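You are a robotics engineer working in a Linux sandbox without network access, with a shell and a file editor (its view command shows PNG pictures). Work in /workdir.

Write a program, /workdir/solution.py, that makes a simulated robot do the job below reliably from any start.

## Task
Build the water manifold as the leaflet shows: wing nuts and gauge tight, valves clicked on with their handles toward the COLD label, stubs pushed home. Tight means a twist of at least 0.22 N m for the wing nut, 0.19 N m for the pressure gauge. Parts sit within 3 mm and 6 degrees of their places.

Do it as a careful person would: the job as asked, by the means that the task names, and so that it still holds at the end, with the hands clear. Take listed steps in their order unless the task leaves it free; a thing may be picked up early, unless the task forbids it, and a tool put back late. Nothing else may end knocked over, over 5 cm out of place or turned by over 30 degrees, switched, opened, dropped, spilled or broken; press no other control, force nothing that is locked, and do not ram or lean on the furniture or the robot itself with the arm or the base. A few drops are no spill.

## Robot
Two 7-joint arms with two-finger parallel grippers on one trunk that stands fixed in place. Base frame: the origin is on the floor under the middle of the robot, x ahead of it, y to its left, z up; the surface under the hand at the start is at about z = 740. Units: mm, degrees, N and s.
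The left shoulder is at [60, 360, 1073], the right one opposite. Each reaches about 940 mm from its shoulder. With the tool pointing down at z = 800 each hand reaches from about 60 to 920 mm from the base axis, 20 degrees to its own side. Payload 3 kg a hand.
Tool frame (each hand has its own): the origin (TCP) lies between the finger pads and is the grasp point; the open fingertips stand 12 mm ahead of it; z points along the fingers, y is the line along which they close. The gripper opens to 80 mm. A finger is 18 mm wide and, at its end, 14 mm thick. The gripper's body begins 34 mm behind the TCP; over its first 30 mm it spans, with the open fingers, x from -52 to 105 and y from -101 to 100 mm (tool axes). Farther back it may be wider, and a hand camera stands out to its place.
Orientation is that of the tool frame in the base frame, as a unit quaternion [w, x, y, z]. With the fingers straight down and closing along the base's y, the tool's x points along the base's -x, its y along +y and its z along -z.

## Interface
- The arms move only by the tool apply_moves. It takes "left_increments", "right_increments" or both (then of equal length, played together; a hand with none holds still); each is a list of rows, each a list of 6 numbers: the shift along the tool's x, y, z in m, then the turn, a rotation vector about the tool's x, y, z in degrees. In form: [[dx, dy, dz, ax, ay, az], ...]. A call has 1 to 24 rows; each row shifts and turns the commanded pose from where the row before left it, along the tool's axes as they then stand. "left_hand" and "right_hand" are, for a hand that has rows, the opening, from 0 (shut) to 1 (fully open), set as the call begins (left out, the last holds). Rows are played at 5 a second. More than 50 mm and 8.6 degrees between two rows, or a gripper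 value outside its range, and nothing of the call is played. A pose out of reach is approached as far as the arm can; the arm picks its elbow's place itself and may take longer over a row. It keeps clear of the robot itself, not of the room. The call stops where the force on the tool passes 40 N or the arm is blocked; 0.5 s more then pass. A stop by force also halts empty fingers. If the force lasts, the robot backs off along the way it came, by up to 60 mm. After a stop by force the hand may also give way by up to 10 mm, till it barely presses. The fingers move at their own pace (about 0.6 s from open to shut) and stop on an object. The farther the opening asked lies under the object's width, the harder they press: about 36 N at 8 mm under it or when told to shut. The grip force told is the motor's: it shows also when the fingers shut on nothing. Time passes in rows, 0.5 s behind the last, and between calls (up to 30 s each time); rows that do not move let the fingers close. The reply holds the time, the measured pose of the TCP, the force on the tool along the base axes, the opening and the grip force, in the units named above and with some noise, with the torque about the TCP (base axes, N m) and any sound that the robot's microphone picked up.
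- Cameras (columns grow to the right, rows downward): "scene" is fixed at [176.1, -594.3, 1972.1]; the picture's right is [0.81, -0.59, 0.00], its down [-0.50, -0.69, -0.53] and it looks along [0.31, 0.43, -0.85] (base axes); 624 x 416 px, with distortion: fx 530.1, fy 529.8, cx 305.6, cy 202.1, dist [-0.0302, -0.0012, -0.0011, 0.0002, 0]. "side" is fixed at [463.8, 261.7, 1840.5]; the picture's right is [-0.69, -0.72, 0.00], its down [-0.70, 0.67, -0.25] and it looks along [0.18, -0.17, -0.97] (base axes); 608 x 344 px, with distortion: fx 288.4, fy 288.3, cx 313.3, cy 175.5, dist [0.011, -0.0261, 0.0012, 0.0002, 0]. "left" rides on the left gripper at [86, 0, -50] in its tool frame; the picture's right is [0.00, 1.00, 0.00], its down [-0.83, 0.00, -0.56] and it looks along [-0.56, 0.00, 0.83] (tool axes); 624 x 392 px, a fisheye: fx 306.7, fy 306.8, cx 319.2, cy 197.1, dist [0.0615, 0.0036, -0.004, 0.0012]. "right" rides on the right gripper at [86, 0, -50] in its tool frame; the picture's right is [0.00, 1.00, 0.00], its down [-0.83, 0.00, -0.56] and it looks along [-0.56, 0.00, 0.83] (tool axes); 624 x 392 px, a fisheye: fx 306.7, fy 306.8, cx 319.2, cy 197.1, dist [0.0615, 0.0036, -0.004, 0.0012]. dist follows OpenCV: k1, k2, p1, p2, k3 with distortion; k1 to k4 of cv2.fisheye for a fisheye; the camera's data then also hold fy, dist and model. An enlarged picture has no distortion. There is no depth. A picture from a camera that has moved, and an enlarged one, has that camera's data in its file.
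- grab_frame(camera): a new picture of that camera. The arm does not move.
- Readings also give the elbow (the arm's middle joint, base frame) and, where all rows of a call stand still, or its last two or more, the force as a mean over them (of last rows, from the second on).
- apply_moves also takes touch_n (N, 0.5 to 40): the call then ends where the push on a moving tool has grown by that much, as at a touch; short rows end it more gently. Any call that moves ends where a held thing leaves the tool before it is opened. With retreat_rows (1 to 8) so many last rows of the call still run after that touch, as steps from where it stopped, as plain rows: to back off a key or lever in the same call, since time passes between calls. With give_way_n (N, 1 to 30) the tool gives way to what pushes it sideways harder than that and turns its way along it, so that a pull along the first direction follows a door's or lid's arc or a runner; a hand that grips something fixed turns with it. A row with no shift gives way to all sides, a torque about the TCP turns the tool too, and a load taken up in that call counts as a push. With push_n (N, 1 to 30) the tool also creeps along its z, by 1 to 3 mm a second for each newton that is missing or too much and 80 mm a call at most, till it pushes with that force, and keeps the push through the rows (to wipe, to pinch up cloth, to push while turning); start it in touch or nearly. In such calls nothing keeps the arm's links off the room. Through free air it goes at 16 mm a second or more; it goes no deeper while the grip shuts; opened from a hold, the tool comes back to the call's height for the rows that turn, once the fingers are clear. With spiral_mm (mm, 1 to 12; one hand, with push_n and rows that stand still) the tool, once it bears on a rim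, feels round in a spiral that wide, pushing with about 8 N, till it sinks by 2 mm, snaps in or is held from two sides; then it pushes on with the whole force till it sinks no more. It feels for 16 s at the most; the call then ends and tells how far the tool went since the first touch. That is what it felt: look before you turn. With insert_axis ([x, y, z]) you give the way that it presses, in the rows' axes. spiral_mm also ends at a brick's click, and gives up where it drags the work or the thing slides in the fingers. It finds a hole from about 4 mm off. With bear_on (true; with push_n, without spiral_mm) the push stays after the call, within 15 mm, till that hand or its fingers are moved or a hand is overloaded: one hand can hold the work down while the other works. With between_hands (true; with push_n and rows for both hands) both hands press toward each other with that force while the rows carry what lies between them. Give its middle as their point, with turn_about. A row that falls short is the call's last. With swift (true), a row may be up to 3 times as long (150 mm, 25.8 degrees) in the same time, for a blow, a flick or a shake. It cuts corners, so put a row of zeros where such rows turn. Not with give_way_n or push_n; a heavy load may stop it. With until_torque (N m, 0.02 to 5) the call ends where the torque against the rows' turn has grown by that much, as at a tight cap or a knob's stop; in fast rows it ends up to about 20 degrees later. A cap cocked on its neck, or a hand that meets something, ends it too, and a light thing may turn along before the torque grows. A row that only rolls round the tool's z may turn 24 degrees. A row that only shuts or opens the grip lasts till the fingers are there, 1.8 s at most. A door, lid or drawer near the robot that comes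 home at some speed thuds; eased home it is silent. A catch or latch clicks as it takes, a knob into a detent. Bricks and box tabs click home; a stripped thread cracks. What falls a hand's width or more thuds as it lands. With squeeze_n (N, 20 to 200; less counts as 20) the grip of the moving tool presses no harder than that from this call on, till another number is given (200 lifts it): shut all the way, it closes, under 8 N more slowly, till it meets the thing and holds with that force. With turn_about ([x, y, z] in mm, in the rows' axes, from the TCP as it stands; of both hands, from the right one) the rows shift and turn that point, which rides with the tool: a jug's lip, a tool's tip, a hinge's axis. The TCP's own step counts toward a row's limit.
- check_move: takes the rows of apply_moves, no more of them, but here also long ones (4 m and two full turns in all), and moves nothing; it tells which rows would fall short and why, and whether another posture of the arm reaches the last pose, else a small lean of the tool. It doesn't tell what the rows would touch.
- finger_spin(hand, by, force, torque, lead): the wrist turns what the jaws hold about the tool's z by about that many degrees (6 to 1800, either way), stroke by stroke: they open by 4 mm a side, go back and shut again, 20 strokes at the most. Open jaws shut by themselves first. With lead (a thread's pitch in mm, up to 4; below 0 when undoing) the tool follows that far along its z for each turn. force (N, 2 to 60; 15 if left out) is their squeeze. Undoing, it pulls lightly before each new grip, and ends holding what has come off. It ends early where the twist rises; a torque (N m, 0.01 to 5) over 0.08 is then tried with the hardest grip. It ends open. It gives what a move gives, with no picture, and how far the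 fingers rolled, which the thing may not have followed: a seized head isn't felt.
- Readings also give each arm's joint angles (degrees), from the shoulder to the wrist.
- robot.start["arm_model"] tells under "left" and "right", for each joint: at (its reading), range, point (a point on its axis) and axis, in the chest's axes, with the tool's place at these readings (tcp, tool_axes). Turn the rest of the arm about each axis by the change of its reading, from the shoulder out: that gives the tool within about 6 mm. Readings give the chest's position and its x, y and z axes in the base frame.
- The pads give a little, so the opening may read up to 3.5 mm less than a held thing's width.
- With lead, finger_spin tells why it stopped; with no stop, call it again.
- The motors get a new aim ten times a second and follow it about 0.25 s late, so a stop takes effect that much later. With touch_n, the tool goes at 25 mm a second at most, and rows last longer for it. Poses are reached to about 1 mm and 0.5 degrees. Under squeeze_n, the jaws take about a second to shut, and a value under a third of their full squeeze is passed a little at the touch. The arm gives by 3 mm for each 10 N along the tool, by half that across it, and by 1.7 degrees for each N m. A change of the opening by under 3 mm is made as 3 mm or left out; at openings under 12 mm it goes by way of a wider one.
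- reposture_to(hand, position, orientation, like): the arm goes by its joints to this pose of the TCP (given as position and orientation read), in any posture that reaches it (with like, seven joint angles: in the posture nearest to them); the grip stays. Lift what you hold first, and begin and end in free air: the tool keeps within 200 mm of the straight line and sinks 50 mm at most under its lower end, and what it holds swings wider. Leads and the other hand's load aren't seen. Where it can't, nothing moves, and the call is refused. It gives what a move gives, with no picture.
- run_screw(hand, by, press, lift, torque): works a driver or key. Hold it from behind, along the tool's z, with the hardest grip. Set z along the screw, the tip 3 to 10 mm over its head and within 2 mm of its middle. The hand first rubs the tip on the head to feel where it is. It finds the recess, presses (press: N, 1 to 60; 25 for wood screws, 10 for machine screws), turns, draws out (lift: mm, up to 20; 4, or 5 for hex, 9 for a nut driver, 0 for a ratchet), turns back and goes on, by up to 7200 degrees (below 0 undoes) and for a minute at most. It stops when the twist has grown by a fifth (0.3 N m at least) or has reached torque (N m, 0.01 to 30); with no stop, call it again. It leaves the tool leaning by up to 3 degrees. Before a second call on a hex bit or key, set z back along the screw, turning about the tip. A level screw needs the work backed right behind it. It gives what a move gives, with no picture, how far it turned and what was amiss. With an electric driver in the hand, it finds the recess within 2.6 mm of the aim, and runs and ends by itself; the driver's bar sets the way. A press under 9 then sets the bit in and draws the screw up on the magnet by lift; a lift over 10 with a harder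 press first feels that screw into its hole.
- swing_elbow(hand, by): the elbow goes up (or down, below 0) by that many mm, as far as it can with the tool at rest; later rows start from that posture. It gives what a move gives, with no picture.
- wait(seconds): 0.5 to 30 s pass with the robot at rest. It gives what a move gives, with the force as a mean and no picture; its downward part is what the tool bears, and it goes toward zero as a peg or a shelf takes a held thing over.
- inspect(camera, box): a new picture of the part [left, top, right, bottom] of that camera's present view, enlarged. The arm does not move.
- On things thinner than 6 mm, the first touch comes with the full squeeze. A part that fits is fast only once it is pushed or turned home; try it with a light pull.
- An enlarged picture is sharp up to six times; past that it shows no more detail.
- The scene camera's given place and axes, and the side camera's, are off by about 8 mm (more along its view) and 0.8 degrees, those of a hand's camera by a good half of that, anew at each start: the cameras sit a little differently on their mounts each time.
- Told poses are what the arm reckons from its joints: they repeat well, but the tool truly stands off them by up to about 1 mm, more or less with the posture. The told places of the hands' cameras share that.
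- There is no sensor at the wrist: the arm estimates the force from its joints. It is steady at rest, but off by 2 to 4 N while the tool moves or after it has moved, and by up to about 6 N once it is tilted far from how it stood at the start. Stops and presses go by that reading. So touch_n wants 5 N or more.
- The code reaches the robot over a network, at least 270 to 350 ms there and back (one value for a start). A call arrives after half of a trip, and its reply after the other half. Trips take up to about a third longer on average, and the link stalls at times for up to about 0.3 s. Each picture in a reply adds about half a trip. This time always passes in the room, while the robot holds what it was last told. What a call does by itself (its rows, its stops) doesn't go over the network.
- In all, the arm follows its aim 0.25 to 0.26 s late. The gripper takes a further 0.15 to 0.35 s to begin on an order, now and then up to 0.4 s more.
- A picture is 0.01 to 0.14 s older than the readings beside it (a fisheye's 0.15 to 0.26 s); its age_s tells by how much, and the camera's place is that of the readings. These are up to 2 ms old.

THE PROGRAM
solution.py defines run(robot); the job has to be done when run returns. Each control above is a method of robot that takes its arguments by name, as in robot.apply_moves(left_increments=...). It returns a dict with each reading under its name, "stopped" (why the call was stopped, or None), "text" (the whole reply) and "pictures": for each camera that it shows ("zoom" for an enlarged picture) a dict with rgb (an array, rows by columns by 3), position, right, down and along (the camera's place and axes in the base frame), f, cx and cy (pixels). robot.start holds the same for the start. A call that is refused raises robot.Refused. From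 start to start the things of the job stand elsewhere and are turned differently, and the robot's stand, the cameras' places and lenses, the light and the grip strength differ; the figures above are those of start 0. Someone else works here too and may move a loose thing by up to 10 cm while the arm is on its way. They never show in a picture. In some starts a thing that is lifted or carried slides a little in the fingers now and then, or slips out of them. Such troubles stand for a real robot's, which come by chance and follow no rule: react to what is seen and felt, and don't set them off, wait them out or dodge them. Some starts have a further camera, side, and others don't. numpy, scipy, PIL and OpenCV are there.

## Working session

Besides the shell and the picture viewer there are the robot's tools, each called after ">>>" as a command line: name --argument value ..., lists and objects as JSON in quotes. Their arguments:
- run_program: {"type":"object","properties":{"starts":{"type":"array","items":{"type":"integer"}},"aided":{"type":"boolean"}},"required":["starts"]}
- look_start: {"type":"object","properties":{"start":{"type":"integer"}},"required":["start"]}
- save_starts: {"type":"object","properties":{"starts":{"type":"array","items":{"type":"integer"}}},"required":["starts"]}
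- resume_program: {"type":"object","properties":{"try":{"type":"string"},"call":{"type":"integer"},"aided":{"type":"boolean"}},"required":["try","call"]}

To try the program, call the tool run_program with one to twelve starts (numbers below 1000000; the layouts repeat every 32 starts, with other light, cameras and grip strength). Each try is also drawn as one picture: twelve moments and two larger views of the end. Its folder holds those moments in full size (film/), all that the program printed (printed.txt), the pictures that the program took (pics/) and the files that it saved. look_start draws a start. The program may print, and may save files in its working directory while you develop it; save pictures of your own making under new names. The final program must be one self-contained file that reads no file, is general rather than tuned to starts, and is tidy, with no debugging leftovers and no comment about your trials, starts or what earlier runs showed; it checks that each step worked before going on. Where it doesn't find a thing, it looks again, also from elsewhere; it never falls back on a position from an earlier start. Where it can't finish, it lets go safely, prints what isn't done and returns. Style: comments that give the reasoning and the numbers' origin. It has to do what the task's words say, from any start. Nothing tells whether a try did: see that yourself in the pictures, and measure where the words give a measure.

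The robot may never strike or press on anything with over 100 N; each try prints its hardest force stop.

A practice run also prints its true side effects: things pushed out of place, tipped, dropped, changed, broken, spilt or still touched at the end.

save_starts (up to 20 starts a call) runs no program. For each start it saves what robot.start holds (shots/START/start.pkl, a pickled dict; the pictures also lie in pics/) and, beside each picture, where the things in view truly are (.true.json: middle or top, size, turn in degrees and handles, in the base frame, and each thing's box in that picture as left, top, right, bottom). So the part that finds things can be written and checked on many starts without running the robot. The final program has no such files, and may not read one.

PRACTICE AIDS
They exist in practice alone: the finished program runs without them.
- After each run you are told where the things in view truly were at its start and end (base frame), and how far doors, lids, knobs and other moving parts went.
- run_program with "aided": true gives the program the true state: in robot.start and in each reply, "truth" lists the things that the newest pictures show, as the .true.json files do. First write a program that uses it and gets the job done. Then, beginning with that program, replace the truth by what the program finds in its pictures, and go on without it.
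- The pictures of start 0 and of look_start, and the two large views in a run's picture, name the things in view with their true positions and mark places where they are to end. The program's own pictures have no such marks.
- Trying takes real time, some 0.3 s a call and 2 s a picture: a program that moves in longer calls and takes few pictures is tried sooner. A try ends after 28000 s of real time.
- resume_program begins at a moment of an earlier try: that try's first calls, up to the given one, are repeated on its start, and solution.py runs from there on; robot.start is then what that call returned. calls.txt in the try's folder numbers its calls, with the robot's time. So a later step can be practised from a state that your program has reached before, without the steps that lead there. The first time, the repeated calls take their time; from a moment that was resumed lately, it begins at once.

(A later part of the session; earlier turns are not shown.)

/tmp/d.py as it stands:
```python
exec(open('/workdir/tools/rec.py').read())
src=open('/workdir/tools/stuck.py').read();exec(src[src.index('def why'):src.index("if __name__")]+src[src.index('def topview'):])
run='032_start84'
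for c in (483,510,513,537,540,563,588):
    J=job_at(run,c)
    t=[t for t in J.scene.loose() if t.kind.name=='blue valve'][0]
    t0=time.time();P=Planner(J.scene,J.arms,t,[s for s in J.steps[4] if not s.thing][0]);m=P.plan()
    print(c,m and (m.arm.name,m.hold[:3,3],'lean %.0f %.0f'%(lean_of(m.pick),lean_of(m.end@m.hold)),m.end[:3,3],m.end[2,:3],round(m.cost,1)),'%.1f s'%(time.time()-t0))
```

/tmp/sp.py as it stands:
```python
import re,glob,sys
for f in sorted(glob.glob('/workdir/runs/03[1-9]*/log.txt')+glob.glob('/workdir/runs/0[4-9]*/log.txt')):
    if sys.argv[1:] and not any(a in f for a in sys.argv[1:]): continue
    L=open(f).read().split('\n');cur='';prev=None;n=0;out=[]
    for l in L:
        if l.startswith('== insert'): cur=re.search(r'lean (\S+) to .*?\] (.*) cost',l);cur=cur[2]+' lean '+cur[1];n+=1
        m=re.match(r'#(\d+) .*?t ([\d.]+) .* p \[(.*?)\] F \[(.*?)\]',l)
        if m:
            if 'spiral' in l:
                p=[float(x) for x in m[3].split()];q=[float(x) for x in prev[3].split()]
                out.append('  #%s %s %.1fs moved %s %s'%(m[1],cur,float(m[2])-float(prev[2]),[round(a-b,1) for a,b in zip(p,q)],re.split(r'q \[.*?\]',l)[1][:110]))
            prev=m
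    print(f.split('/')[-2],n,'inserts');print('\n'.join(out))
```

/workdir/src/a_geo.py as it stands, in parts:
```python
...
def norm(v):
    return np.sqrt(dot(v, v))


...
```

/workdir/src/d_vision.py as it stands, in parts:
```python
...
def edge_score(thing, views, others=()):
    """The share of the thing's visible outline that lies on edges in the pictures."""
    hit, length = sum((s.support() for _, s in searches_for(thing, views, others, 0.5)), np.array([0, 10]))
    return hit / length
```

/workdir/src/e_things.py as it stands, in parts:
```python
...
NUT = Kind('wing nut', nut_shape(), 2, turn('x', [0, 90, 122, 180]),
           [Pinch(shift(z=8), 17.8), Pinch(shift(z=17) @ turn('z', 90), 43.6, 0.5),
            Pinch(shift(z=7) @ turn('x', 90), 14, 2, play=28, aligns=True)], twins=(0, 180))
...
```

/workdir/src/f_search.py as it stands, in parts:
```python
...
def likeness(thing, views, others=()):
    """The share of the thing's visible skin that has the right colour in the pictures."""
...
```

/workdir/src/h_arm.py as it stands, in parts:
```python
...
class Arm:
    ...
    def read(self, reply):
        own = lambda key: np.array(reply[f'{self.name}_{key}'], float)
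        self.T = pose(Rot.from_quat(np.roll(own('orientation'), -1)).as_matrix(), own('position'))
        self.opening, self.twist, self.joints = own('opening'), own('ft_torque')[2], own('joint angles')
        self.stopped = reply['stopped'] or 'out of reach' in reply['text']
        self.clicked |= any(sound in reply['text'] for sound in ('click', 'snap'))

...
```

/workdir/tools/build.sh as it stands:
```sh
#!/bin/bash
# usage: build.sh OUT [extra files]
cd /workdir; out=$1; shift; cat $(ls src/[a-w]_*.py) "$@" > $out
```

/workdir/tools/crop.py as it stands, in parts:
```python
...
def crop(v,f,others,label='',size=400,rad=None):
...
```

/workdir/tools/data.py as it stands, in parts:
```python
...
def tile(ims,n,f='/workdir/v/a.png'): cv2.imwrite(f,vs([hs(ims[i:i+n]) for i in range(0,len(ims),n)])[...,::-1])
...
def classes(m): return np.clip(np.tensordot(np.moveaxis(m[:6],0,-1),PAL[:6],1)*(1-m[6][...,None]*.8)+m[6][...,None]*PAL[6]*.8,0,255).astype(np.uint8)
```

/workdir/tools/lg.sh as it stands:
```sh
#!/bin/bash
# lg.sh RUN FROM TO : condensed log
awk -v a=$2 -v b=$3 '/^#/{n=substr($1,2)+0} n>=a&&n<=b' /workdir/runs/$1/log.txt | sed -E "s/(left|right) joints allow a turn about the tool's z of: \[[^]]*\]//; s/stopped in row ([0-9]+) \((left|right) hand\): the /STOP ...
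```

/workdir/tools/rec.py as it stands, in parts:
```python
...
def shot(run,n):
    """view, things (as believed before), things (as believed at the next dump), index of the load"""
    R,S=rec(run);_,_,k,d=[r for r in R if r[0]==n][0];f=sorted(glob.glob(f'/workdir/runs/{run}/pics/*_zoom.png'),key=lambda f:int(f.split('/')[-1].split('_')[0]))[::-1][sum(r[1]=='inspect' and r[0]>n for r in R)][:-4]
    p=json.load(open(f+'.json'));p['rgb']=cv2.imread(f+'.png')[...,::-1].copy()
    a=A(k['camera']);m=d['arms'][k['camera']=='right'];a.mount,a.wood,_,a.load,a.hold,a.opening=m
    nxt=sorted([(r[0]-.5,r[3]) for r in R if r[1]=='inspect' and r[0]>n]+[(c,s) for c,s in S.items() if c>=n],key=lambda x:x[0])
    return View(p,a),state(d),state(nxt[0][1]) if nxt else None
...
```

```bash
cd /workdir && cat tools/data.py; ls runs/035_start144/pics; cat runs/035_start144/printed.txt | head; ls -la runs/035_start144/ runs/035_start143; free -m; nproc; dmesg 2>/dev/null | tail -5; cat /sys/fs/cgroup/memory.max /sys/fs/cgroup/memory.events /sys/fs/cgroup/memory.peak 2>/dev/null
```

```text
import pickle,json,glob,time,sys,os,types
os.environ.setdefault('OMP_NUM_THREADS','1');os.environ.setdefault('OPENBLAS_NUM_THREADS','1')
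os.system('/workdir/tools/build.sh /tmp/lib_%d.py'%os.getpid())
exec(compile(open('/tmp/lib_%d.py'%os.getpid()).read(),'/tmp/lib_%d.py'%os.getpid(),'exec'))
cv2.setNumThreads(1)
np.set_printoptions(precision=2,suppress=True,linewidth=170)
class A:
    def __init__(s,n): s.name=n;s.mount=np.eye(4);s.wood=None;s.opening=80
def survey(n):
    d=f'007_start{n}' if n<12 else f'025_start{n+32}' if n<24 else f'026_start{n+32}'
    arms={h:A(h) for h in('left','right')}
    return [View(p,arms[p['hand']]) for p in pickle.load(open(f'/workdir/runs/{d}/shots.pkl','rb'))]
def truth(n):
    out={}
    for f in glob.glob(f'/workdir/shots/{n}/pics/*.true.json'):
        d=json.load(open(f))
        for t in (d if isinstance(d,list) else d['things']): out[(t['name'],tuple(t['centre']))]=t
    return list(out.values())
def draw(view,things,scale=1,others=(),crop=None):
    im=cv2.resize(view.rgb,None,fx=scale,fy=scale,interpolation=cv2.INTER_CUBIC)
    for t in things:
        if not view.shows(t.middle,t.shape.radius): continue
        s=EdgeSearch(t,view,list(things)+list(others),1,t.middle)
        if not s.count: continue
        for u in (view.project(s.points)[0]+.5)*scale-.5: cv2.circle(im,tuple((u*16).round().astype(int)),int(10),(0,255,0),-1,cv2.LINE_AA,4)
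    if crop is not None:
        u=((view.project(crop[0])[0]+.5)*scale).astype(int);r=crop[1];im=np.pad(im,((r,r),(r,r),(0,0)));u=np.clip(u,0,np.array(im.shape[1::-1])-2*r);im=im[u[1]:u[1]+2*r,u[0]:u[0]+2*r]
    return im
def hs(ims):
    h=max(i.shape[0] for i in ims);return np.hstack([np.pad(i,((0,h-i.shape[0]),(0,3),(0,0))) for i in ims])
def vs(ims):
    w=max(i.shape[1] for i in ims);return np.vstack([np.pad(i,((0,3),(0,w-i.shape[1]),(0,0))) for i in ims])
def tile(ims,n,f='/workdir/v/a.png'): cv2.imwrite(f,vs([hs(ims[i:i+n]) for i in range(0,len(ims),n)])[...,::-1])
def six(A,B): return offset(A,B)*[1,1,1,57.3,57.3,57.3]
def ortho(views,z=742,res=2,lo=(250,-750),hi=(1150,750)):
    X,Y=np.meshgrid(np.arange(hi[0],lo[0],-res),np.arange(hi[1],lo[1],-res),indexing='ij');P=np.stack([X,Y,X*0+z],-1).astype(float)
    acc=np.zeros(X.shape+(3,));W=np.zeros(X.shape)+1e-9
    for v in views:
        uv,d=v.project(P);w=sample(v.free,uv)*(unit(v.camera[:3,3]-P)[...,2])**30;acc+=sample(v.rgb,uv)*w[...,None];W+=w
    return (acc/W[...,None]).astype(np.uint8)
PAL=np.array([[200,170,120],[255,220,0],[255,0,0],[0,60,255],[0,0,0],[160,200,200],[0,160,0]],float)
def classes(m): return np.clip(np.tensordot(np.moveaxis(m[:6],0,-1),PAL[:6],1)*(1-m[6][...,None]*.8)+m[6][...,None]*PAL[6]*.8,0,255).astype(np.uint8)
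000_left.json
000_left.png
000_right.json
000_right.png
000_scene.json
000_scene.png
000_side.json
000_side.png
006_zoom.json
006_zoom.png
009_zoom.json
009_zoom.png
011_zoom.json
011_zoom.png
014_zoom.json
014_zoom.png
016_zoom.json
016_zoom.png
020_zoom.json
020_zoom.png
023_zoom.json
023_zoom.png
025_zoom.json
025_zoom.png
028_zoom.json
028_zoom.png
030_zoom.json
030_zoom.png
runs/035_start143:
total 6028
drwxr-xr-x  4 agent agent    4096 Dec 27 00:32 .
drwxr-xr-x 89 agent agent    4096 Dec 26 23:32 ..
-rw-r--r--  1 agent agent   14603 Jan  1  1970 calls.txt
drwxr-xr-x  2 agent agent    4096 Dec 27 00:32 film
-rw-r--r--  1 agent agent 1521395 Jan  1  1970 film.png
-rw-r--r--  1 agent agent  158632 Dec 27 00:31 log.txt
drwxr-xr-x  2 agent agent   12288 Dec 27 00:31 pics
-rw-r--r--  1 agent agent      43 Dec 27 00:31 printed.txt
-rw-r--r--  1 agent agent 1439504 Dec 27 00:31 rec.pkl
-rw-r--r--  1 agent agent  116296 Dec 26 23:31 solution.py
-rw-r--r--  1 agent agent 2879306 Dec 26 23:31 start.pkl

runs/035_start144/:
total 4296
drwxr-xr-x  4 agent agent    4096 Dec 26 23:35 .
drwxr-xr-x 89 agent agent    4096 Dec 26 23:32 ..
-rw-r--r--  1 agent agent     474 Jan  1  1970 calls.txt
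drwxr-xr-x  2 agent agent    4096 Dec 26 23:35 film
-rw-r--r--  1 agent agent 1375178 Jan  1  1970 film.png
-rw-r--r--  1 agent agent    3231 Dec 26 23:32 log.txt
drwxr-xr-x  2 agent agent    4096 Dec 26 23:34 pics
-rw-r--r--  1 agent agent       0 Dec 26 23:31 printed.txt
-rw-r--r--  1 agent agent  116296 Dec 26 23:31 solution.py
-rw-r--r--  1 agent agent 2879317 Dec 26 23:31 start.pkl
               total        used        free      shared  buff/cache   available
Mem:            3984         342        3614          13         254        3641
Swap:              0           0           0
2
```

```bash
cd /workdir && grep -n "40 N\|passed\|blocked\|out of reach" runs/035_*/log.txt | cut -c1-330; echo; tools/lg.sh 035_start131 536 560; python /tmp/sp.py 035 2>&1 | tail -30
```

```text
runs/035_start131/log.txt:983:#456 cpu 0.0 t 1182.7 l n11 d21 a0 {'touch_n': 26} p [528.  -43.1 840.3] F [-2.2  0.6 -0.4] Mz 0.00 o 23.7 q [36, 30, 5, 113, -5, 35, -14] left joints allow a turn about the tool's z of: [220.0, -170.0] heard: snap stopped in row 11 (left hand): the force on the tool passed its limit at 40 N (the re
runs/035_start143/log.txt:876:#445 cpu 0.0 t 1166.0 r n11 d21 a0 {'touch_n': 26} p [699.9 -24.7 839.8] F [-4.4 -3.5  3. ] Mz 0.05 o 23.6 q [37, 48, -11, 82, 10, 51, 53] right joints allow a turn about the tool's z of: [80.0, -290.0] heard: snap stopped in row 11 (right hand): the force on the tool passed its limit at 40 N (the r

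#536 t 1399.2 r n6 d10 a0 touch_n: 13.0 p [498.3 43.9 910.6] F [-0.2 -0.7 2 ] Mz 0.12 o 15.2 STOP5 force
#537 t 1402.2 r n11 d21 a0 touch_n: 26 p [497.9 43.5 910.5] F [ 0.2 -0.2 2.8] Mz 0.14 o 15.2 STOP9 force
#538 t 1404.0 r n1 d0 a0 hand: 0.32 p [497.7 43.6 910.1] F [ 0.6 0.6 -1 ] Mz 0.14 o 25.2 
#539 t 1406.2 r n5 d48 a0 p [496.9 43.4 957.9] F [-1.4 0.1 -1.8] Mz 0.02 o 25.2 
 fit board (6, 3) q 0.46 e 0.56 [0 -0.6 -0.4 0.1 -0.1 0 ]
 fit blue stub (5, 2) q 0.71 [-0.4 0 3.3 0.6 0.8 -0.8]
== pick @540 t 1406 right red stub at [ 698.2 -411.3 793.7] lean 5/5 to [426.9 -44.7 827.4] hot stub 2 cost 1.5
#541 cpu 1.4 t 1412.8 r n16 d518 a44 hand: 1.0 p [ 698.5 -410.9 877.2] F [-0.9 0.6 -0.8] Mz -0.06 o 79.9 
== see_loose @541 t 1413 right 
 fit red stub (10, 5) q 0.73 [-0.6 -0.3 2.5 1.2 -0.2 -4.9]
 fit red stub (6, 3) q 0.71 [ 0.2 1.1 1 0 0 30.2]
 fit red stub (6, 3) q 0.70 [-0.4 1 0.8 0 0 -8.5]
#543 t 1418.5 r n6 d47 a5 touch_n: 8, hand: 0.32 p [ 697.6 -410.6 831.2] F [ 0 1 -0.3] Mz 0.16 o 25.5 
#544 t 1420.2 r n1 d0 a0 hand: 0.0 p [ 697.6 -410.6 831.3] F [ 0.2 0.7 -0.2] Mz 0.20 o 15.2 
== carry @544 t 1420 right red stub at [ 697.8 -410.6 794.2] lean 5/5 to [426.9 -44.7 827.4] hot stub 2 cost 0.8
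#545 t 1424.9 r n18 d565 a47 p [425.4 -45.3 956.8] F [ 0.2 -0.4 -2.5] Mz 0.06 o 15.2 
 fit red stub (3, 2) q 0.70 [ 0.2 -0.9 -0.1 -0.5 0 -0.7]
 fit red stub (6, 3) q 0.70 [ 0.1 -0.8 -0.1 -0.5 0 -1.2]
== insert @546 t 1425 right red stub at [426.3 -46.2 919.6] lean 5/5 to [426.9 -44.7 827.4] hot stub 2 cost 0.8
 fit red stub (3, 2) q 0.68 [ 0.1 -0.1 0.2 0.1 0.1 0.1]
 fit red stub (6, 3) q 0.68 [ 0.3 -0.4 0.4 0.3 0.3 0.4]
 fit board (6, 3) q 0.45 e 0.62 [-0.1 0.5 0.1 0.1 0.1 0.2]
#548 cpu 1.2 t 1430.5 r n3 d22 a0 touch_n: 8 p [426.5 -43.5 937.2] F [ 0.5 0.3 -0.4] Mz 0.12 o 15.2 
 fit red stub (3, 2) q 0.68 [ 0.2 -0.5 0.3 0.3 0.1 -0.3]
 fit red stub (6, 3) q 0.63 [ 1 -1.8 -0.1 -2 -1.3 -0.9]
 fit board (3,) q 0.47 e 0.66 [ 0.1 0 0 0.2 0.3 0 ]
 fit red valve (2,) q 0.45 [ 0.2 -0.7 0 0.5 0.3 0.1]
#550 t 1436.5 r n16 d32 a0 touch_n: 8 p [427.3 -43.7 911.2] F [0.6 0.4 0.7] Mz 0.16 o 15.2 STOP16 force
== push @550 t 1436 right 
#551 t 1438.6 r n6 d10 a0 touch_n: 13.0 p [427.7 -43.5 911.1] F [-1 -0.1 1.8] Mz 0.16 o 15.2 STOP5 force
#552 t 1441.1 r n11 d21 a0 touch_n: 26 p [427.8 -43.4 910.8] F [-0.4 -0.3 0.7] Mz 0.06 o 15.2 STOP8 force
#553 t 1442.8 r n1 d0 a0 hand: 0.32 p [427.3 -44.1 910.9] F [-0.3 0.4 -1.4] Mz 0.07 o 25.2 
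#554 t 1444.9 r n5 d46 a0 p [427 -44.8 956.1] F [-0.7 0.6 -2.2] Mz 0.01 o 25.2 
 fit board (6, 3) q 0.50 e 0.68 [0.6 0 0.1 0.1 0.2 0 ]
 fit red stub (5, 2) q 0.71 [ 0.6 -1.2 2.5 -1 -0.2 -1 ]
!! SETBACK the hot stub 2 does not sit right
== free_hand @555 t 1445 left
#556 cpu 1.1 t 1448.5 l n1 d0 a0 hand: 0.55 p [ 421.2 559.8 1049.8] F [-0.5 -0.7 0.8] Mz -0.21 o 43.7 
#557 t 1450.0 l n2 d0 a0 p [ 421.2 559.8 1049.8] F [-0.7 -0.9 0.5] Mz -0.21 o 43.7 
== free_hand @557 t 1450 right
#558 t 1451.5 r n1 d0 a0 hand: 0.44 p [427 -44.8 956 ] F [-0.8 0.6 -2.2] Mz 0.00 o 35.1 
#559 t 1453.5 r n4 d3 a0 p [427.3 -44.6 959.3] F [-0.4 0.3 -3 ] Mz -0.05 o 35.1 
== survey @559 t 1454
#560 t 1458.2 r n18 d539 a122 p [ 420.1 -560.2 1049.5] F [ 0.3 0 -1.7] Mz 0.12 o 35.1 
035_start129 17 inserts
  #265 gauge lean 0/0 5.4s moved [-0.5, 0.8, -4.3]  left joints allow a turn about the tool's z of: [220.0, -160.0] the left tool went since the first touch: [-0
035_start131 18 inserts

035_start132 17 inserts
  #279 gauge lean 10/10 6.2s moved [-0.6, 0.4, -3.4]  left joints allow a turn about the tool's z of: [150.0, -260.0] the left tool went since the first touch: [-0
035_start135 17 inserts

035_start139 5 inserts

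035_start142 17 inserts

035_start143 17 inserts
  #233 wing nut at the inlet end lean 50/40 18.0s moved [-2.9, 0.5, -4.9]  right joints allow a turn about the tool's z of: [240.0, -160.0] the right tool went since the first touch: [
  #308 gauge lean 0/0 9.0s moved [-0.8, -0.6, -3.8]  left joints allow a turn about the tool's z of: [190.0, -180.0] the left tool went since the first touch: [-1
  #562 cold stub 2 lean 0/0 3.9s moved [-0.1, -0.2, -17.5]  right joints allow a turn about the tool's z of: [170.0, -200.0] the right tool went since the first touch: [
  #587 cold stub 3 lean 0/0 18.6s moved [-0.6, -0.2, -18.8]  right joints allow a turn about the tool's z of: [190.0, -190.0] the right tool went since the first touch: [
035_start144 0 inserts
```

```bash
cd /workdir && tools/lg.sh 035_start135 84 103;  tools/lg.sh 035_start135 126 150 | grep -v "^ \(blue\|red\|hot\|cold\|leaf\|peg\|gauge\|rack\)"; ls runs/035_start135/film | head -30
```

```text
#84 t 218.5 r n3 d30 a0 touch_n: 8 p [365.2 66.6 821.4] F [-0.3 0.5 -2.7] Mz -0.03 o 23.5 
 fit strap (3, 2) q 0.57 [ 0 0 0 0 -0.1 0 ]
 fit strap (6, 3) q 0.57 [ 0 0 0 0 -0.1 0 ]
 fit board (3,) q 0.43 e 0.72 [ 0.3 0.1 0.6 -0.2 -0.1 0 ]
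#86 t 223.4 r n15 d30 a0 touch_n: 8 p [364.7 66.7 794.9] F [ 0.5 -2.2 0.5] Mz 0.13 o 23.5 STOP15 force
#87 t 224.6 r n1 d0 a0 hand: 0.42 p [364.7 66.7 794.9] F [ 0.4 -2.2 0.6] Mz 0.14 o 33.5 
#88 t 226.5 r n5 d54 a0 p [364.6 66.5 848.4] F [-0.6 1.2 -0.2] Mz 0.03 o 33.5 
 fit board (6, 3) q 0.47 e 0.67 [-0.2 0.3 0.4 -0.1 0 0.1]
 fit strap (5, 2) q 0.78 [-0.1 0.2 0.3 0.1 -0.6 0.4]
== pick @89 t 226 right wing nut at [ 453.5 -359.2 749 ] lean 45/45 to [604.7 115.6 805.8] wing nut at the closed end cost 7.0
#90 t 231.1 r n13 d437 a80 hand: 1.0 p [ 456.4 -357.2 831.3] F [-2 -1.4 -1.5] Mz 0.00 o 79.9 
== see_loose @90 t 231 right 
 fit wing nut (10, 5) q 0.65 [ 0.2 -0.3 -0.3 0.6 0.4 0.1]
 fit wing nut (6, 3) q 0.66 [0 0 0 0 0 -0.1]
 fit wing nut (6, 3) q 0.66 [ 0.2 -0.3 0 0 0 0 ]
#92 t 236.8 r n7 d77 a0 touch_n: 8, hand: 0.67 p [ 458.1 -356.4 756 ] F [-1.4 -0.1 -0.2] Mz 0.13 o 54.0 
#93 t 238.5 r n1 d0 a0 hand: 0.0 p [ 458.1 -356.4 756 ] F [-1.4 -0.2 -0.2] Mz 0.11 o 42.7 
== carry @93 t 238 right wing nut at [ 453.7 -359.5 748.9] lean 45/45 to [604.7 115.6 805.8] wing nut at the closed end cost 6.4
#94 t 243.1 r n19 d565 a108 p [605.2 107.7 853.9] F [-0.8 0.5 1.2] Mz -0.07 o 42.7 
 fit wing nut (3, 2) q 0.66 [ 0.3 -0.9 0 -0.2 0.1 0.1]
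 fit wing nut (6, 3) q 0.66 [ 0.3 -0.9 0 -0.2 0 0.1]
== insert @95 t 243 right wing nut at [604.2 115.5 848.4] lean 45/45 to [604.7 115.6 805.8] wing nut at the closed end cost 6.4
 fit wing nut (3, 2) q 0.66 [ 0 0.1 0 0 0 0 ]
 fit wing nut (6, 3) q 0.66 [ 0 0.1 0 0 0 0.1]
 fit board (6, 3) q 0.36 e 0.74 [ 0.1 -0.7 0.7 -0.1 0 0.1]
#97 t 246.7 r n3 d20 a0 touch_n: 8 p [605.7 107.1 835.4] F [-1.5 1.7 2 ] Mz 0.00 o 42.7 
 fit wing nut (3, 2) q 0.66 [0 0 0.1 0.1 -0.1 0.4]
 fit wing nut (6, 3) q 0.66 [0 0 0.1 0.1 -0.1 0.5]
 fit board (3,) q 0.35 e 0.73 [-0.2 0.1 0.9 -0.1 0.1 0.1]
#99 t 250.1 r n9 d16 a0 touch_n: 8 p [606 106.7 821.9] F [ 2 -1.2 -0.2] Mz 0.11 o 42.7 STOP9 force
#100 t 251.3 r n1 d0 a0 hand: 0.66 p [605.3 107.8 821.7] F [-0.4 0.6 1.2] Mz 0.06 o 52.7 
#101 t 253.2 r n5 d46 a0 p [605.3 107.4 867.8] F [-1.7 -0.8 0.9] Mz -0.04 o 52.7 
 fit board (6, 3) q 0.36 e 0.73 [ 0.3 0 0.7 -0.2 0.1 -0.1]
 fit wing nut (5, 2) q 0.18 [ 0.3 -0.1 -1.1 -0.3 0.4 2.4]
 fit wing nut (5, 2) q 0.18 [ 0.3 -0.1 -1.1 -0.9 0.6 -10.6]
 fit wing nut (5, 2) q 0.18 [ 0.4 -0.3 -1 -1.8 0.5 -23.7]
 fit wing nut (5, 2) q 0.14 [ 0.3 -0.6 -1 0.5 -1.3 6.2]
 fit wing nut (5, 2) q 0.11 [ 0.5 -0.8 -1 -1.8 0.8 2.2]
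 fit wing nut (5, 2) q 0.09 [ 0.2 -0.3 -1.2 -1.2 -1 -3.7]
 fit wing nut (5, 2) q 0.10 [ 0.4 -0.3 -1.1 0.7 0.3 6.4]
 fit wing nut (5, 2) q 0.09 [ 0.5 -0.7 -1 -1.5 0.4 -2.8]
 fit wing nut (5, 2) q 0.11 [ 0.3 -0.3 -1.1 -1 0.1 9.3]
 fit wing nut (5, 2) q 0.14 [-0.1 -0.5 -1 -1.1 -1.7 32.9]
 fit wing nut (5, 2) q 0.14 [-0.1 -0.6 -1 -0.5 -1.6 20.9]
 fit wing nut (5, 2) q 0.17 [ 0.2 -0.1 -1.1 -0.1 0.1 15.5]
!! SETBACK the wing nut at the closed end does not sit right
== free_hand @102 t 253 left
#103 t 256.0 l n1 d0 a0 hand: 0.4 p [ 419.8 560.1 1049.1] F [ 1.1 -0.9 1.6] Mz -0.05 o 32.1 
#127 t 301.2 r n9 d223 a60 hand: 1.0 p [ 459.8 -139.2 1077.8] F [-0.5 0.9 -1.9] Mz 0.02 o 79.7 
#129 t 305.3 r n13 d428 a69 hand: 1.0 p [ 760.9 -443.2 1081.8] F [-0.5 1 -0.8] Mz -0.10 o 79.7 
 board [484.2 91.9 776 ] tilt 0
 strap [603.9 115.7 789.6] tilt 0
 strap [364.6 68 789.7] tilt 0
 wing nut [571.4 -62.1 749.1] tilt 90
 wing nut [604.4 115.4 815.9] tilt 0
 missing [] mounts [array([-2.4, -0.5, -4.4, 0.2, 0.1, -0.3]), array([0.2, 0 , 1.2, 0.1, 0.4, 0.1])]
== tighten @130 t 305 wing nut at the closed end
#131 cpu 12.6 t 323.1 r n19 d363 a128 p [ 420 -561.6 1050 ] F [-0.5 0.2 -0.3] Mz 0.02 o 79.7 
#132 t 327.3 l n16 d522 a13 hand: 0.7 p [604.9 116.6 861.6] F [-0.8 1.1 2.3] Mz -0.08 o 55.9 
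 fit board (6, 3) q 0.37 e 0.60 [-0.4 -0.6 1.5 0.2 -0.1 0.2]
 fit wing nut (5, 2) q 0.64 [-0.2 -0.6 0.8 -0.5 1.7 -0.4]
#134 t 330.0 l n5 d7 a0 p [603.2 115.5 866.6] F [2.3 0.1 1.6] Mz -0.16 o 55.9 
#135 t 333.2 l n5 d43 a0 touch_n: 8 p [603.3 115.9 823.8] F [0.3 0.8 1.9] Mz 0.08 o 55.9 
#136 t 334.9 l n1 d0 a0 hand: 0.0 p [603.3 115.2 824.2] F [ 1.2 -2 1.9] Mz 0.07 o 16.2 
#137 t 337.4 l n8 d2 a170 until_torque: 0.37 p [604.5 115.3 823.4] F [ 6.8 -1.8 4.1] Mz -0.04 o 16.2 
#138 t 339.3 l n1 d0 a0 hand: 0.7 p [604.5 115.3 823.4] F [ 2.6 -0.5 2.4] Mz -0.03 o 56.2 
#139 t 342.0 l n9 d1 a181 p [603.5 115.9 823 ] F [-0.3 0 0.9] Mz -0.05 o 56.2 
#140 t 343.7 l n1 d0 a0 hand: 0.0 p [603.5 115.4 823.4] F [ 0.7 -0.9 0.5] Mz -0.03 o 16.2 
#141 t 346.2 l n8 d2 a179 until_torque: 0.37 p [604.3 115.5 822.5] F [2.6 2.3 4.7] Mz -0.11 o 16.2 
#142 t 347.8 l n1 d0 a0 hand: 0.7 p [603.3 115 821.7] F [1.3 0.5 1.8] Mz -0.19 o 56.2 
#143 t 350.4 l n9 d1 a180 p [603.2 115.7 822.3] F [ 1.2 -0.3 2.6] Mz 0.06 o 56.2 
#144 t 352.6 l n1 d0 a0 hand: 0.0 p [603 115.3 822.1] F [ 2.1 -1.3 3 ] Mz 0.06 o 16.2 
#145 t 355.2 l n9 d1 a180 until_torque: 0.37 p [604.3 115.6 821.8] F [3.9 1.5 2.1] Mz 0.12 o 16.2 
#146 t 356.8 l n1 d0 a0 hand: 0.7 p [603.4 114.7 821.9] F [0.1 1.3 1.4] Mz 0.15 o 56.2 
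#147 t 359.4 l n9 d0 a180 p [602.9 115.2 821.8] F [ 0.9 -0.2 1.1] Mz -0.10 o 56.2 
#148 t 361.3 l n1 d0 a0 hand: 0.0 p [602.8 115.4 821.3] F [ 1.8 -0.1 1.4] Mz -0.08 o 16.2 
#149 t 364.3 l n9 d1 a180 until_torque: 0.37 p [604.5 115.8 820.9] F [4.2 0.4 1.1] Mz 0.25 o 16.2 
#150 t 365.7 l n1 d0 a0 hand: 0.7 p [603.7 115.1 820.9] F [ 2.4 -1.1 1.4] Mz 0.32 o 56.2 
00_0s.png
01_43s.png
02_119s.png
03_172s.png
04_250s.png
05_361s.png
06_552s.png
07_757s.png
08_999s.png
09_1169s.png
10_1369s.png
11_1581s.png
```

```bash
cd /workdir && tools/lg.sh 035_start131 580 621 | grep -v "^ \(blue v\|red v\|hot\|cold\|leaf\|peg\|gauge\|rack\|strap\|wing\)"; cat tools/crop.py
```

```text
#581 t 1502.3 r n13 d427 a69 hand: 1.0 p [ 761 -442.5 1079.6] F [-0.3 0 -1.3] Mz 0.17 o 79.9 
 board [476 -0.2 775.5] tilt 0
 red stub [428 -44.8 870.5] tilt 5
 blue stub [ 694.6 -365.1 794 ] tilt 0
 blue stub [549.4 44.6 875.6] tilt 0
 red stub [527.5 -40.3 875.7] tilt 0
 blue stub [499.4 42.8 876.3] tilt 0
 missing [] mounts [array([ 2.4, -3.7, 3.1, 0.1, -0.5, 0.4]), array([ 1.9, -4.6, -7.9, 0.4, 0.1, -0.2])]
== pick @582 t 1502 left red stub at [428 -44.8 870.5] lean 0/5 to [427.6 -43.9 827.9] hot stub 2 cost 1.2
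#583 cpu 6.8 t 1515.4 r n19 d363 a129 p [ 419.4 -560.1 1050.5] F [ 0.6 2 -0.3] Mz 0.12 o 79.9 
#584 t 1520.6 l n20 d628 a92 hand: 1.0 p [427.3 -42.9 954.1] F [-1.6 -0.8 -1.5] Mz -0.01 o 79.5 
== see_loose @584 t 1521 left 
 fit red stub (10, 5) q 0.70 [ 0.9 2.2 5.1 4.1 0.1 -5.9]
#586 t 1525.9 l n6 d42 a7 touch_n: 8, hand: 0.32 p [427.8 -41.9 912.7] F [-0.4 -1 -0.5] Mz -0.08 o 25.5 
#587 t 1527.6 l n1 d0 a0 hand: 0.0 p [427.9 -42 913 ] F [-0.4 -1.1 -0.4] Mz -0.09 o 15.2 
== carry @587 t 1528 left red stub at [429 -42.6 875.5] lean 4/5 to [427.6 -43.9 827.9] hot stub 2 cost 0.2
#588 t 1529.5 l n4 d47 a5 p [426.6 -44.1 957.2] F [-1.6 1.1 -1.7] Mz 0.05 o 15.2 
 fit red stub (3, 2) q 0.70 [ 0.7 0.1 -0.5 -0.1 0.3 -1 ]
 fit red stub (6, 3) q 0.70 [ 0.7 0.2 -0.5 -0.1 0.3 -1.9]
== insert @589 t 1530 left red stub at [428.3 -43.7 919 ] lean 4/5 to [427.6 -43.9 827.9] hot stub 2 cost 0.2
 fit red stub (3, 2) q 0.68 [-0.2 -0.3 -0.2 0.1 0 0.2]
 fit red stub (6, 3) q 0.68 [-0.2 -0.4 -0.3 0.2 -0.1 -0.2]
 fit board (6, 3) q 0.47 e 0.55 [ 1.9 -0.2 0.4 -0.1 0 -0.1]
#591 cpu 1.1 t 1534.5 l n3 d19 a0 touch_n: 8 p [428.2 -43.7 938.9] F [-1.8 -0.5 -1.2] Mz -0.07 o 15.2 
 fit red stub (3, 2) q 0.69 [-0.1 -0.1 -0.2 0.1 -0.1 -0.3]
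 fit red stub (6, 3) q 0.69 [-0.3 -1 -1.1 0.7 -0.3 -4.8]
 fit board (3,) q 0.45 e 0.63 [-0.5 -0.6 -0.3 -0.4 0.1 -0.1]
 fit red valve (2,) q 0.58 [-0.1 0.1 0 -0.1 -0.3 -0.6]
#593 t 1540.4 l n16 d32 a0 touch_n: 8 p [427.4 -42.7 912.9] F [-0.5 -1.1 0.5] Mz 0.03 o 15.2 STOP16 force
== push @593 t 1540 left 
#594 t 1542.5 l n6 d10 a0 touch_n: 13.0 p [427.7 -43.2 912.9] F [-0.2 -2 1.6] Mz 0.01 o 15.2 STOP5 force
#595 t 1545.3 l n11 d21 a0 touch_n: 26 p [428 -44.4 912.7] F [-1.8 -0.8 1.4] Mz -0.12 o 15.2 STOP9 force
#596 t 1546.8 l n1 d0 a0 hand: 0.32 p [427.5 -42.6 911.7] F [-0.7 -0.6 -0.1] Mz 0.12 o 25.2 
#597 t 1548.7 l n4 d44 a0 p [426.9 -42.9 956.1] F [ 0.7 0 -1.5] Mz -0.06 o 25.2 
 fit board (6, 3) q 0.46 e 0.63 [ 0.1 0.7 -0.3 -0.2 0.2 0 ]
 fit red stub (5, 2) q 0.71 [-0.4 0.3 2.1 -0.8 0 -1.6]
== pick @598 t 1549 right blue stub at [ 694.6 -365.1 794 ] lean 0/0 to [451.4 40.8 827.7] cold stub 3 cost 1.5
#599 cpu 1.0 t 1556.1 l n22 d629 a103 p [ 419.2 560.1 1050.6] F [ 0.1 -0.9 -1.3] Mz -0.07 o 25.2 
#600 t 1559.8 r n12 d387 a22 hand: 1.0 p [ 692.5 -364.7 875.7] F [-0.2 -1.3 -1.2] Mz -0.01 o 79.9 
== see_loose @600 t 1560 right 
 fit blue stub (10, 5) q 0.72 [-0.7 0.4 1.6 0.2 -0.9 6.9]
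 fit blue stub (6, 3) q 0.69 [ 0.5 0.2 1.1 0 -0.1 -23.1]
 fit blue stub (6, 3) q 0.69 [-0.2 0.6 1 0 -0.1 16.2]
#602 t 1565.4 r n6 d46 a1 touch_n: 8, hand: 0.32 p [ 694.1 -364.8 830.9] F [0.2 0.8 0.9] Mz 0.22 o 25.2 
#603 t 1567.1 r n1 d0 a0 hand: 0.0 p [ 694.1 -364.8 831.1] F [0.1 0.8 1 ] Mz 0.22 o 15.2 
== carry @603 t 1567 right blue stub at [ 694.5 -364.5 794.3] lean 0/0 to [451.4 40.8 827.7] cold stub 3 cost 1.0
#604 t 1572.4 r n21 d651 a38 p [450 41.3 956.7] F [ 0 0.3 -0.8] Mz 0.07 o 15.2 
 fit blue stub (3, 2) q 0.71 [-0.9 -1.1 0.7 0.2 0.2 0.2]
 fit blue stub (6, 3) q 0.72 [-1.2 -1.6 1.2 0.5 0 0.1]
== insert @605 t 1572 right blue stub at [449.8 39.8 920.3] lean 0/0 to [451.4 40.8 827.7] cold stub 3 cost 1.0
 fit blue stub (3, 2) q 0.69 [0 -0.1 0.1 0 -0.1 -0.8]
 fit blue stub (6, 3) q 0.70 [-0.1 -0.2 0.1 0.1 -0.1 -2.6]
 fit board (6, 3) q 0.49 e 0.58 [-1.7 0 0.3 -0.1 -0.2 0.1]
#607 cpu 1.3 t 1577.9 r n3 d22 a0 touch_n: 8 p [449.1 42.2 936.5] F [-0.6 0.7 -0.1] Mz 0.01 o 15.2 
 fit blue stub (3, 2) q 0.72 [-0.2 -0.4 0.3 0.2 -0.1 -0.1]
 fit blue stub (6, 3) q 0.72 [-0.3 -0.5 0.4 0.3 -0.2 -2.1]
 fit board (3,) q 0.44 e 0.62 [ 0 0.2 0.1 -0.2 0.1 0 ]
 fit blue valve (2,) q 0.46 [ 0.1 -0.2 0.3 -0.1 0.5 0.3]
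#609 t 1582.2 r n16 d32 a0 touch_n: 8 p [450.7 42.3 928.6] F [-1.2 0.9 -1 ] Mz 0.10 o 15.2 STOP8 force
#610 t 1586.5 r n14 d23 a0 touch_n: 14 p [450.8 42.5 911.2] F [-2.1 -2.4 10.8] Mz 0.11 o 15.2 
== push @610 t 1586 right 
#611 t 1588.7 r n6 d10 a0 touch_n: 13.0 p [451.4 43.1 911.2] F [0.2 1.4 1 ] Mz 0.10 o 15.2 STOP5 force
#612 t 1591.5 r n11 d21 a0 touch_n: 26 p [451.4 43.5 911.1] F [0.2 1.8 1.3] Mz 0.04 o 15.2 STOP9 force
#613 t 1593.2 r n1 d0 a0 hand: 0.32 p [450.9 41.6 910.1] F [ 1.7 2.1 -1.3] Mz 0.10 o 25.2 
#614 t 1595.5 r n5 d48 a0 p [451.1 42.9 958.3] F [ 0.7 -0.9 -1.5] Mz 0.05 o 25.2 
 fit board (6, 3) q 0.49 e 0.59 [ 0 0.2 0.4 -0.1 -0.2 -0.1]
 fit blue stub (5, 2) q 0.66 [-0.2 -1.2 2.2 1.2 0.2 -4.8]
== free_hand @615 t 1596 left
#616 cpu 1.2 t 1599.2 l n1 d0 a0 hand: 0.44 p [ 419.5 560.2 1050.5] F [-0.1 -0.8 -0.1] Mz -0.03 o 35.1 
#617 t 1600.8 l n2 d0 a0 p [ 419.5 560.2 1050.5] F [-0.1 -0.7 -0.2] Mz -0.04 o 35.1 
#618 t 1602.2 l n2 d0 a0 p [ 419.5 560.2 1050.5] F [ 0 -0.8 -0.2] Mz -0.03 o 35.1 
== free_hand @618 t 1602 right
#619 t 1603.9 r n1 d0 a0 hand: 0.44 p [451.1 42.9 958.2] F [ 0.8 -0.9 -1.6] Mz 0.07 o 35.1 
#620 t 1605.5 r n2 d1 a0 p [451.2 43 959.4] F [ 0.4 -0.9 -2.2] Mz 0.02 o 35.1 
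#621 t 1610.4 r n19 d623 a62 p [ 419.3 -560.8 1050.3] F [ 0 0.6 -0.8] Mz 0.02 o 35.1 
exec(open('/workdir/tools/rec.py').read())
def target(run,n,pat):
    """view, the thing that picture n was about (as fitted afterwards), the others"""
    v,th,nx=shot(run,n);nx=nx if nx and len(nx)==len(th) else th
    if v.arm.load is not None: nx=th;t=th[v.arm.load];t.T=v.tool@inv(v.arm.hold)
    else: t=min([t for t in nx if re.search(pat,t.kind.name)],key=lambda t:angle(t.middle-v.camera[:3,3],v.camera[:3,:3]@np.r_[(312-v.centre)/v.f,1]))
    return v,t,[o for o in nx if o is not t]
def crop(v,f,others,label='',size=400,rad=None):
    c,d=v.project(f.middle);r=(rad or f.shape.radius+4)*v.f/d;k=size/(2*r)
    M=np.array([[k,0,size/2-k*c[0]],[0,k,size/2-k*c[1]]])
    im=cv2.warpAffine(v.rgb,M,(size,size),flags=cv2.INTER_CUBIC);im2=im.copy()
    es=EdgeSearch(f,v,others,1,f.middle)
    if es.count:
        for p in v.project(es.points)[0]*k+M[:,2]: cv2.circle(im2,tuple((p*16).astype(int)),16,(0,255,0),-1,cv2.LINE_AA,4)
    cv2.putText(im2,label,(4,16),0,.5,(255,255,255),3);cv2.putText(im2,label,(4,16),0,.5,(0,0,0),1)
    return np.vstack([im,im2])
def show(ims,n=4): tile(ims,n)
```

```bash
cd /workdir && cat > /tmp/c1.py <<'E'
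exec(open('/workdir/tools/crop.py').read())
v,th,nx=shot('035_start135',102);t=min([t for t in th if t.kind is NUT],key=lambda t:norm(t.middle-[604,115,815]));o=[x for x in th if x is not t]
print(t.middle,edge_score(t,[v],o),likeness(t,[v],o),v.arm.wood)
tile([v.rgb,classes(v.maps),crop(v,t,o,size=312)],3)
E
python /tmp/c1.py
```

```text
[604.66 115.41 816.95] 0.26419693072668765 0.08408124645061345 (np.float32(0.082071304), np.float32(0.15125275))
```

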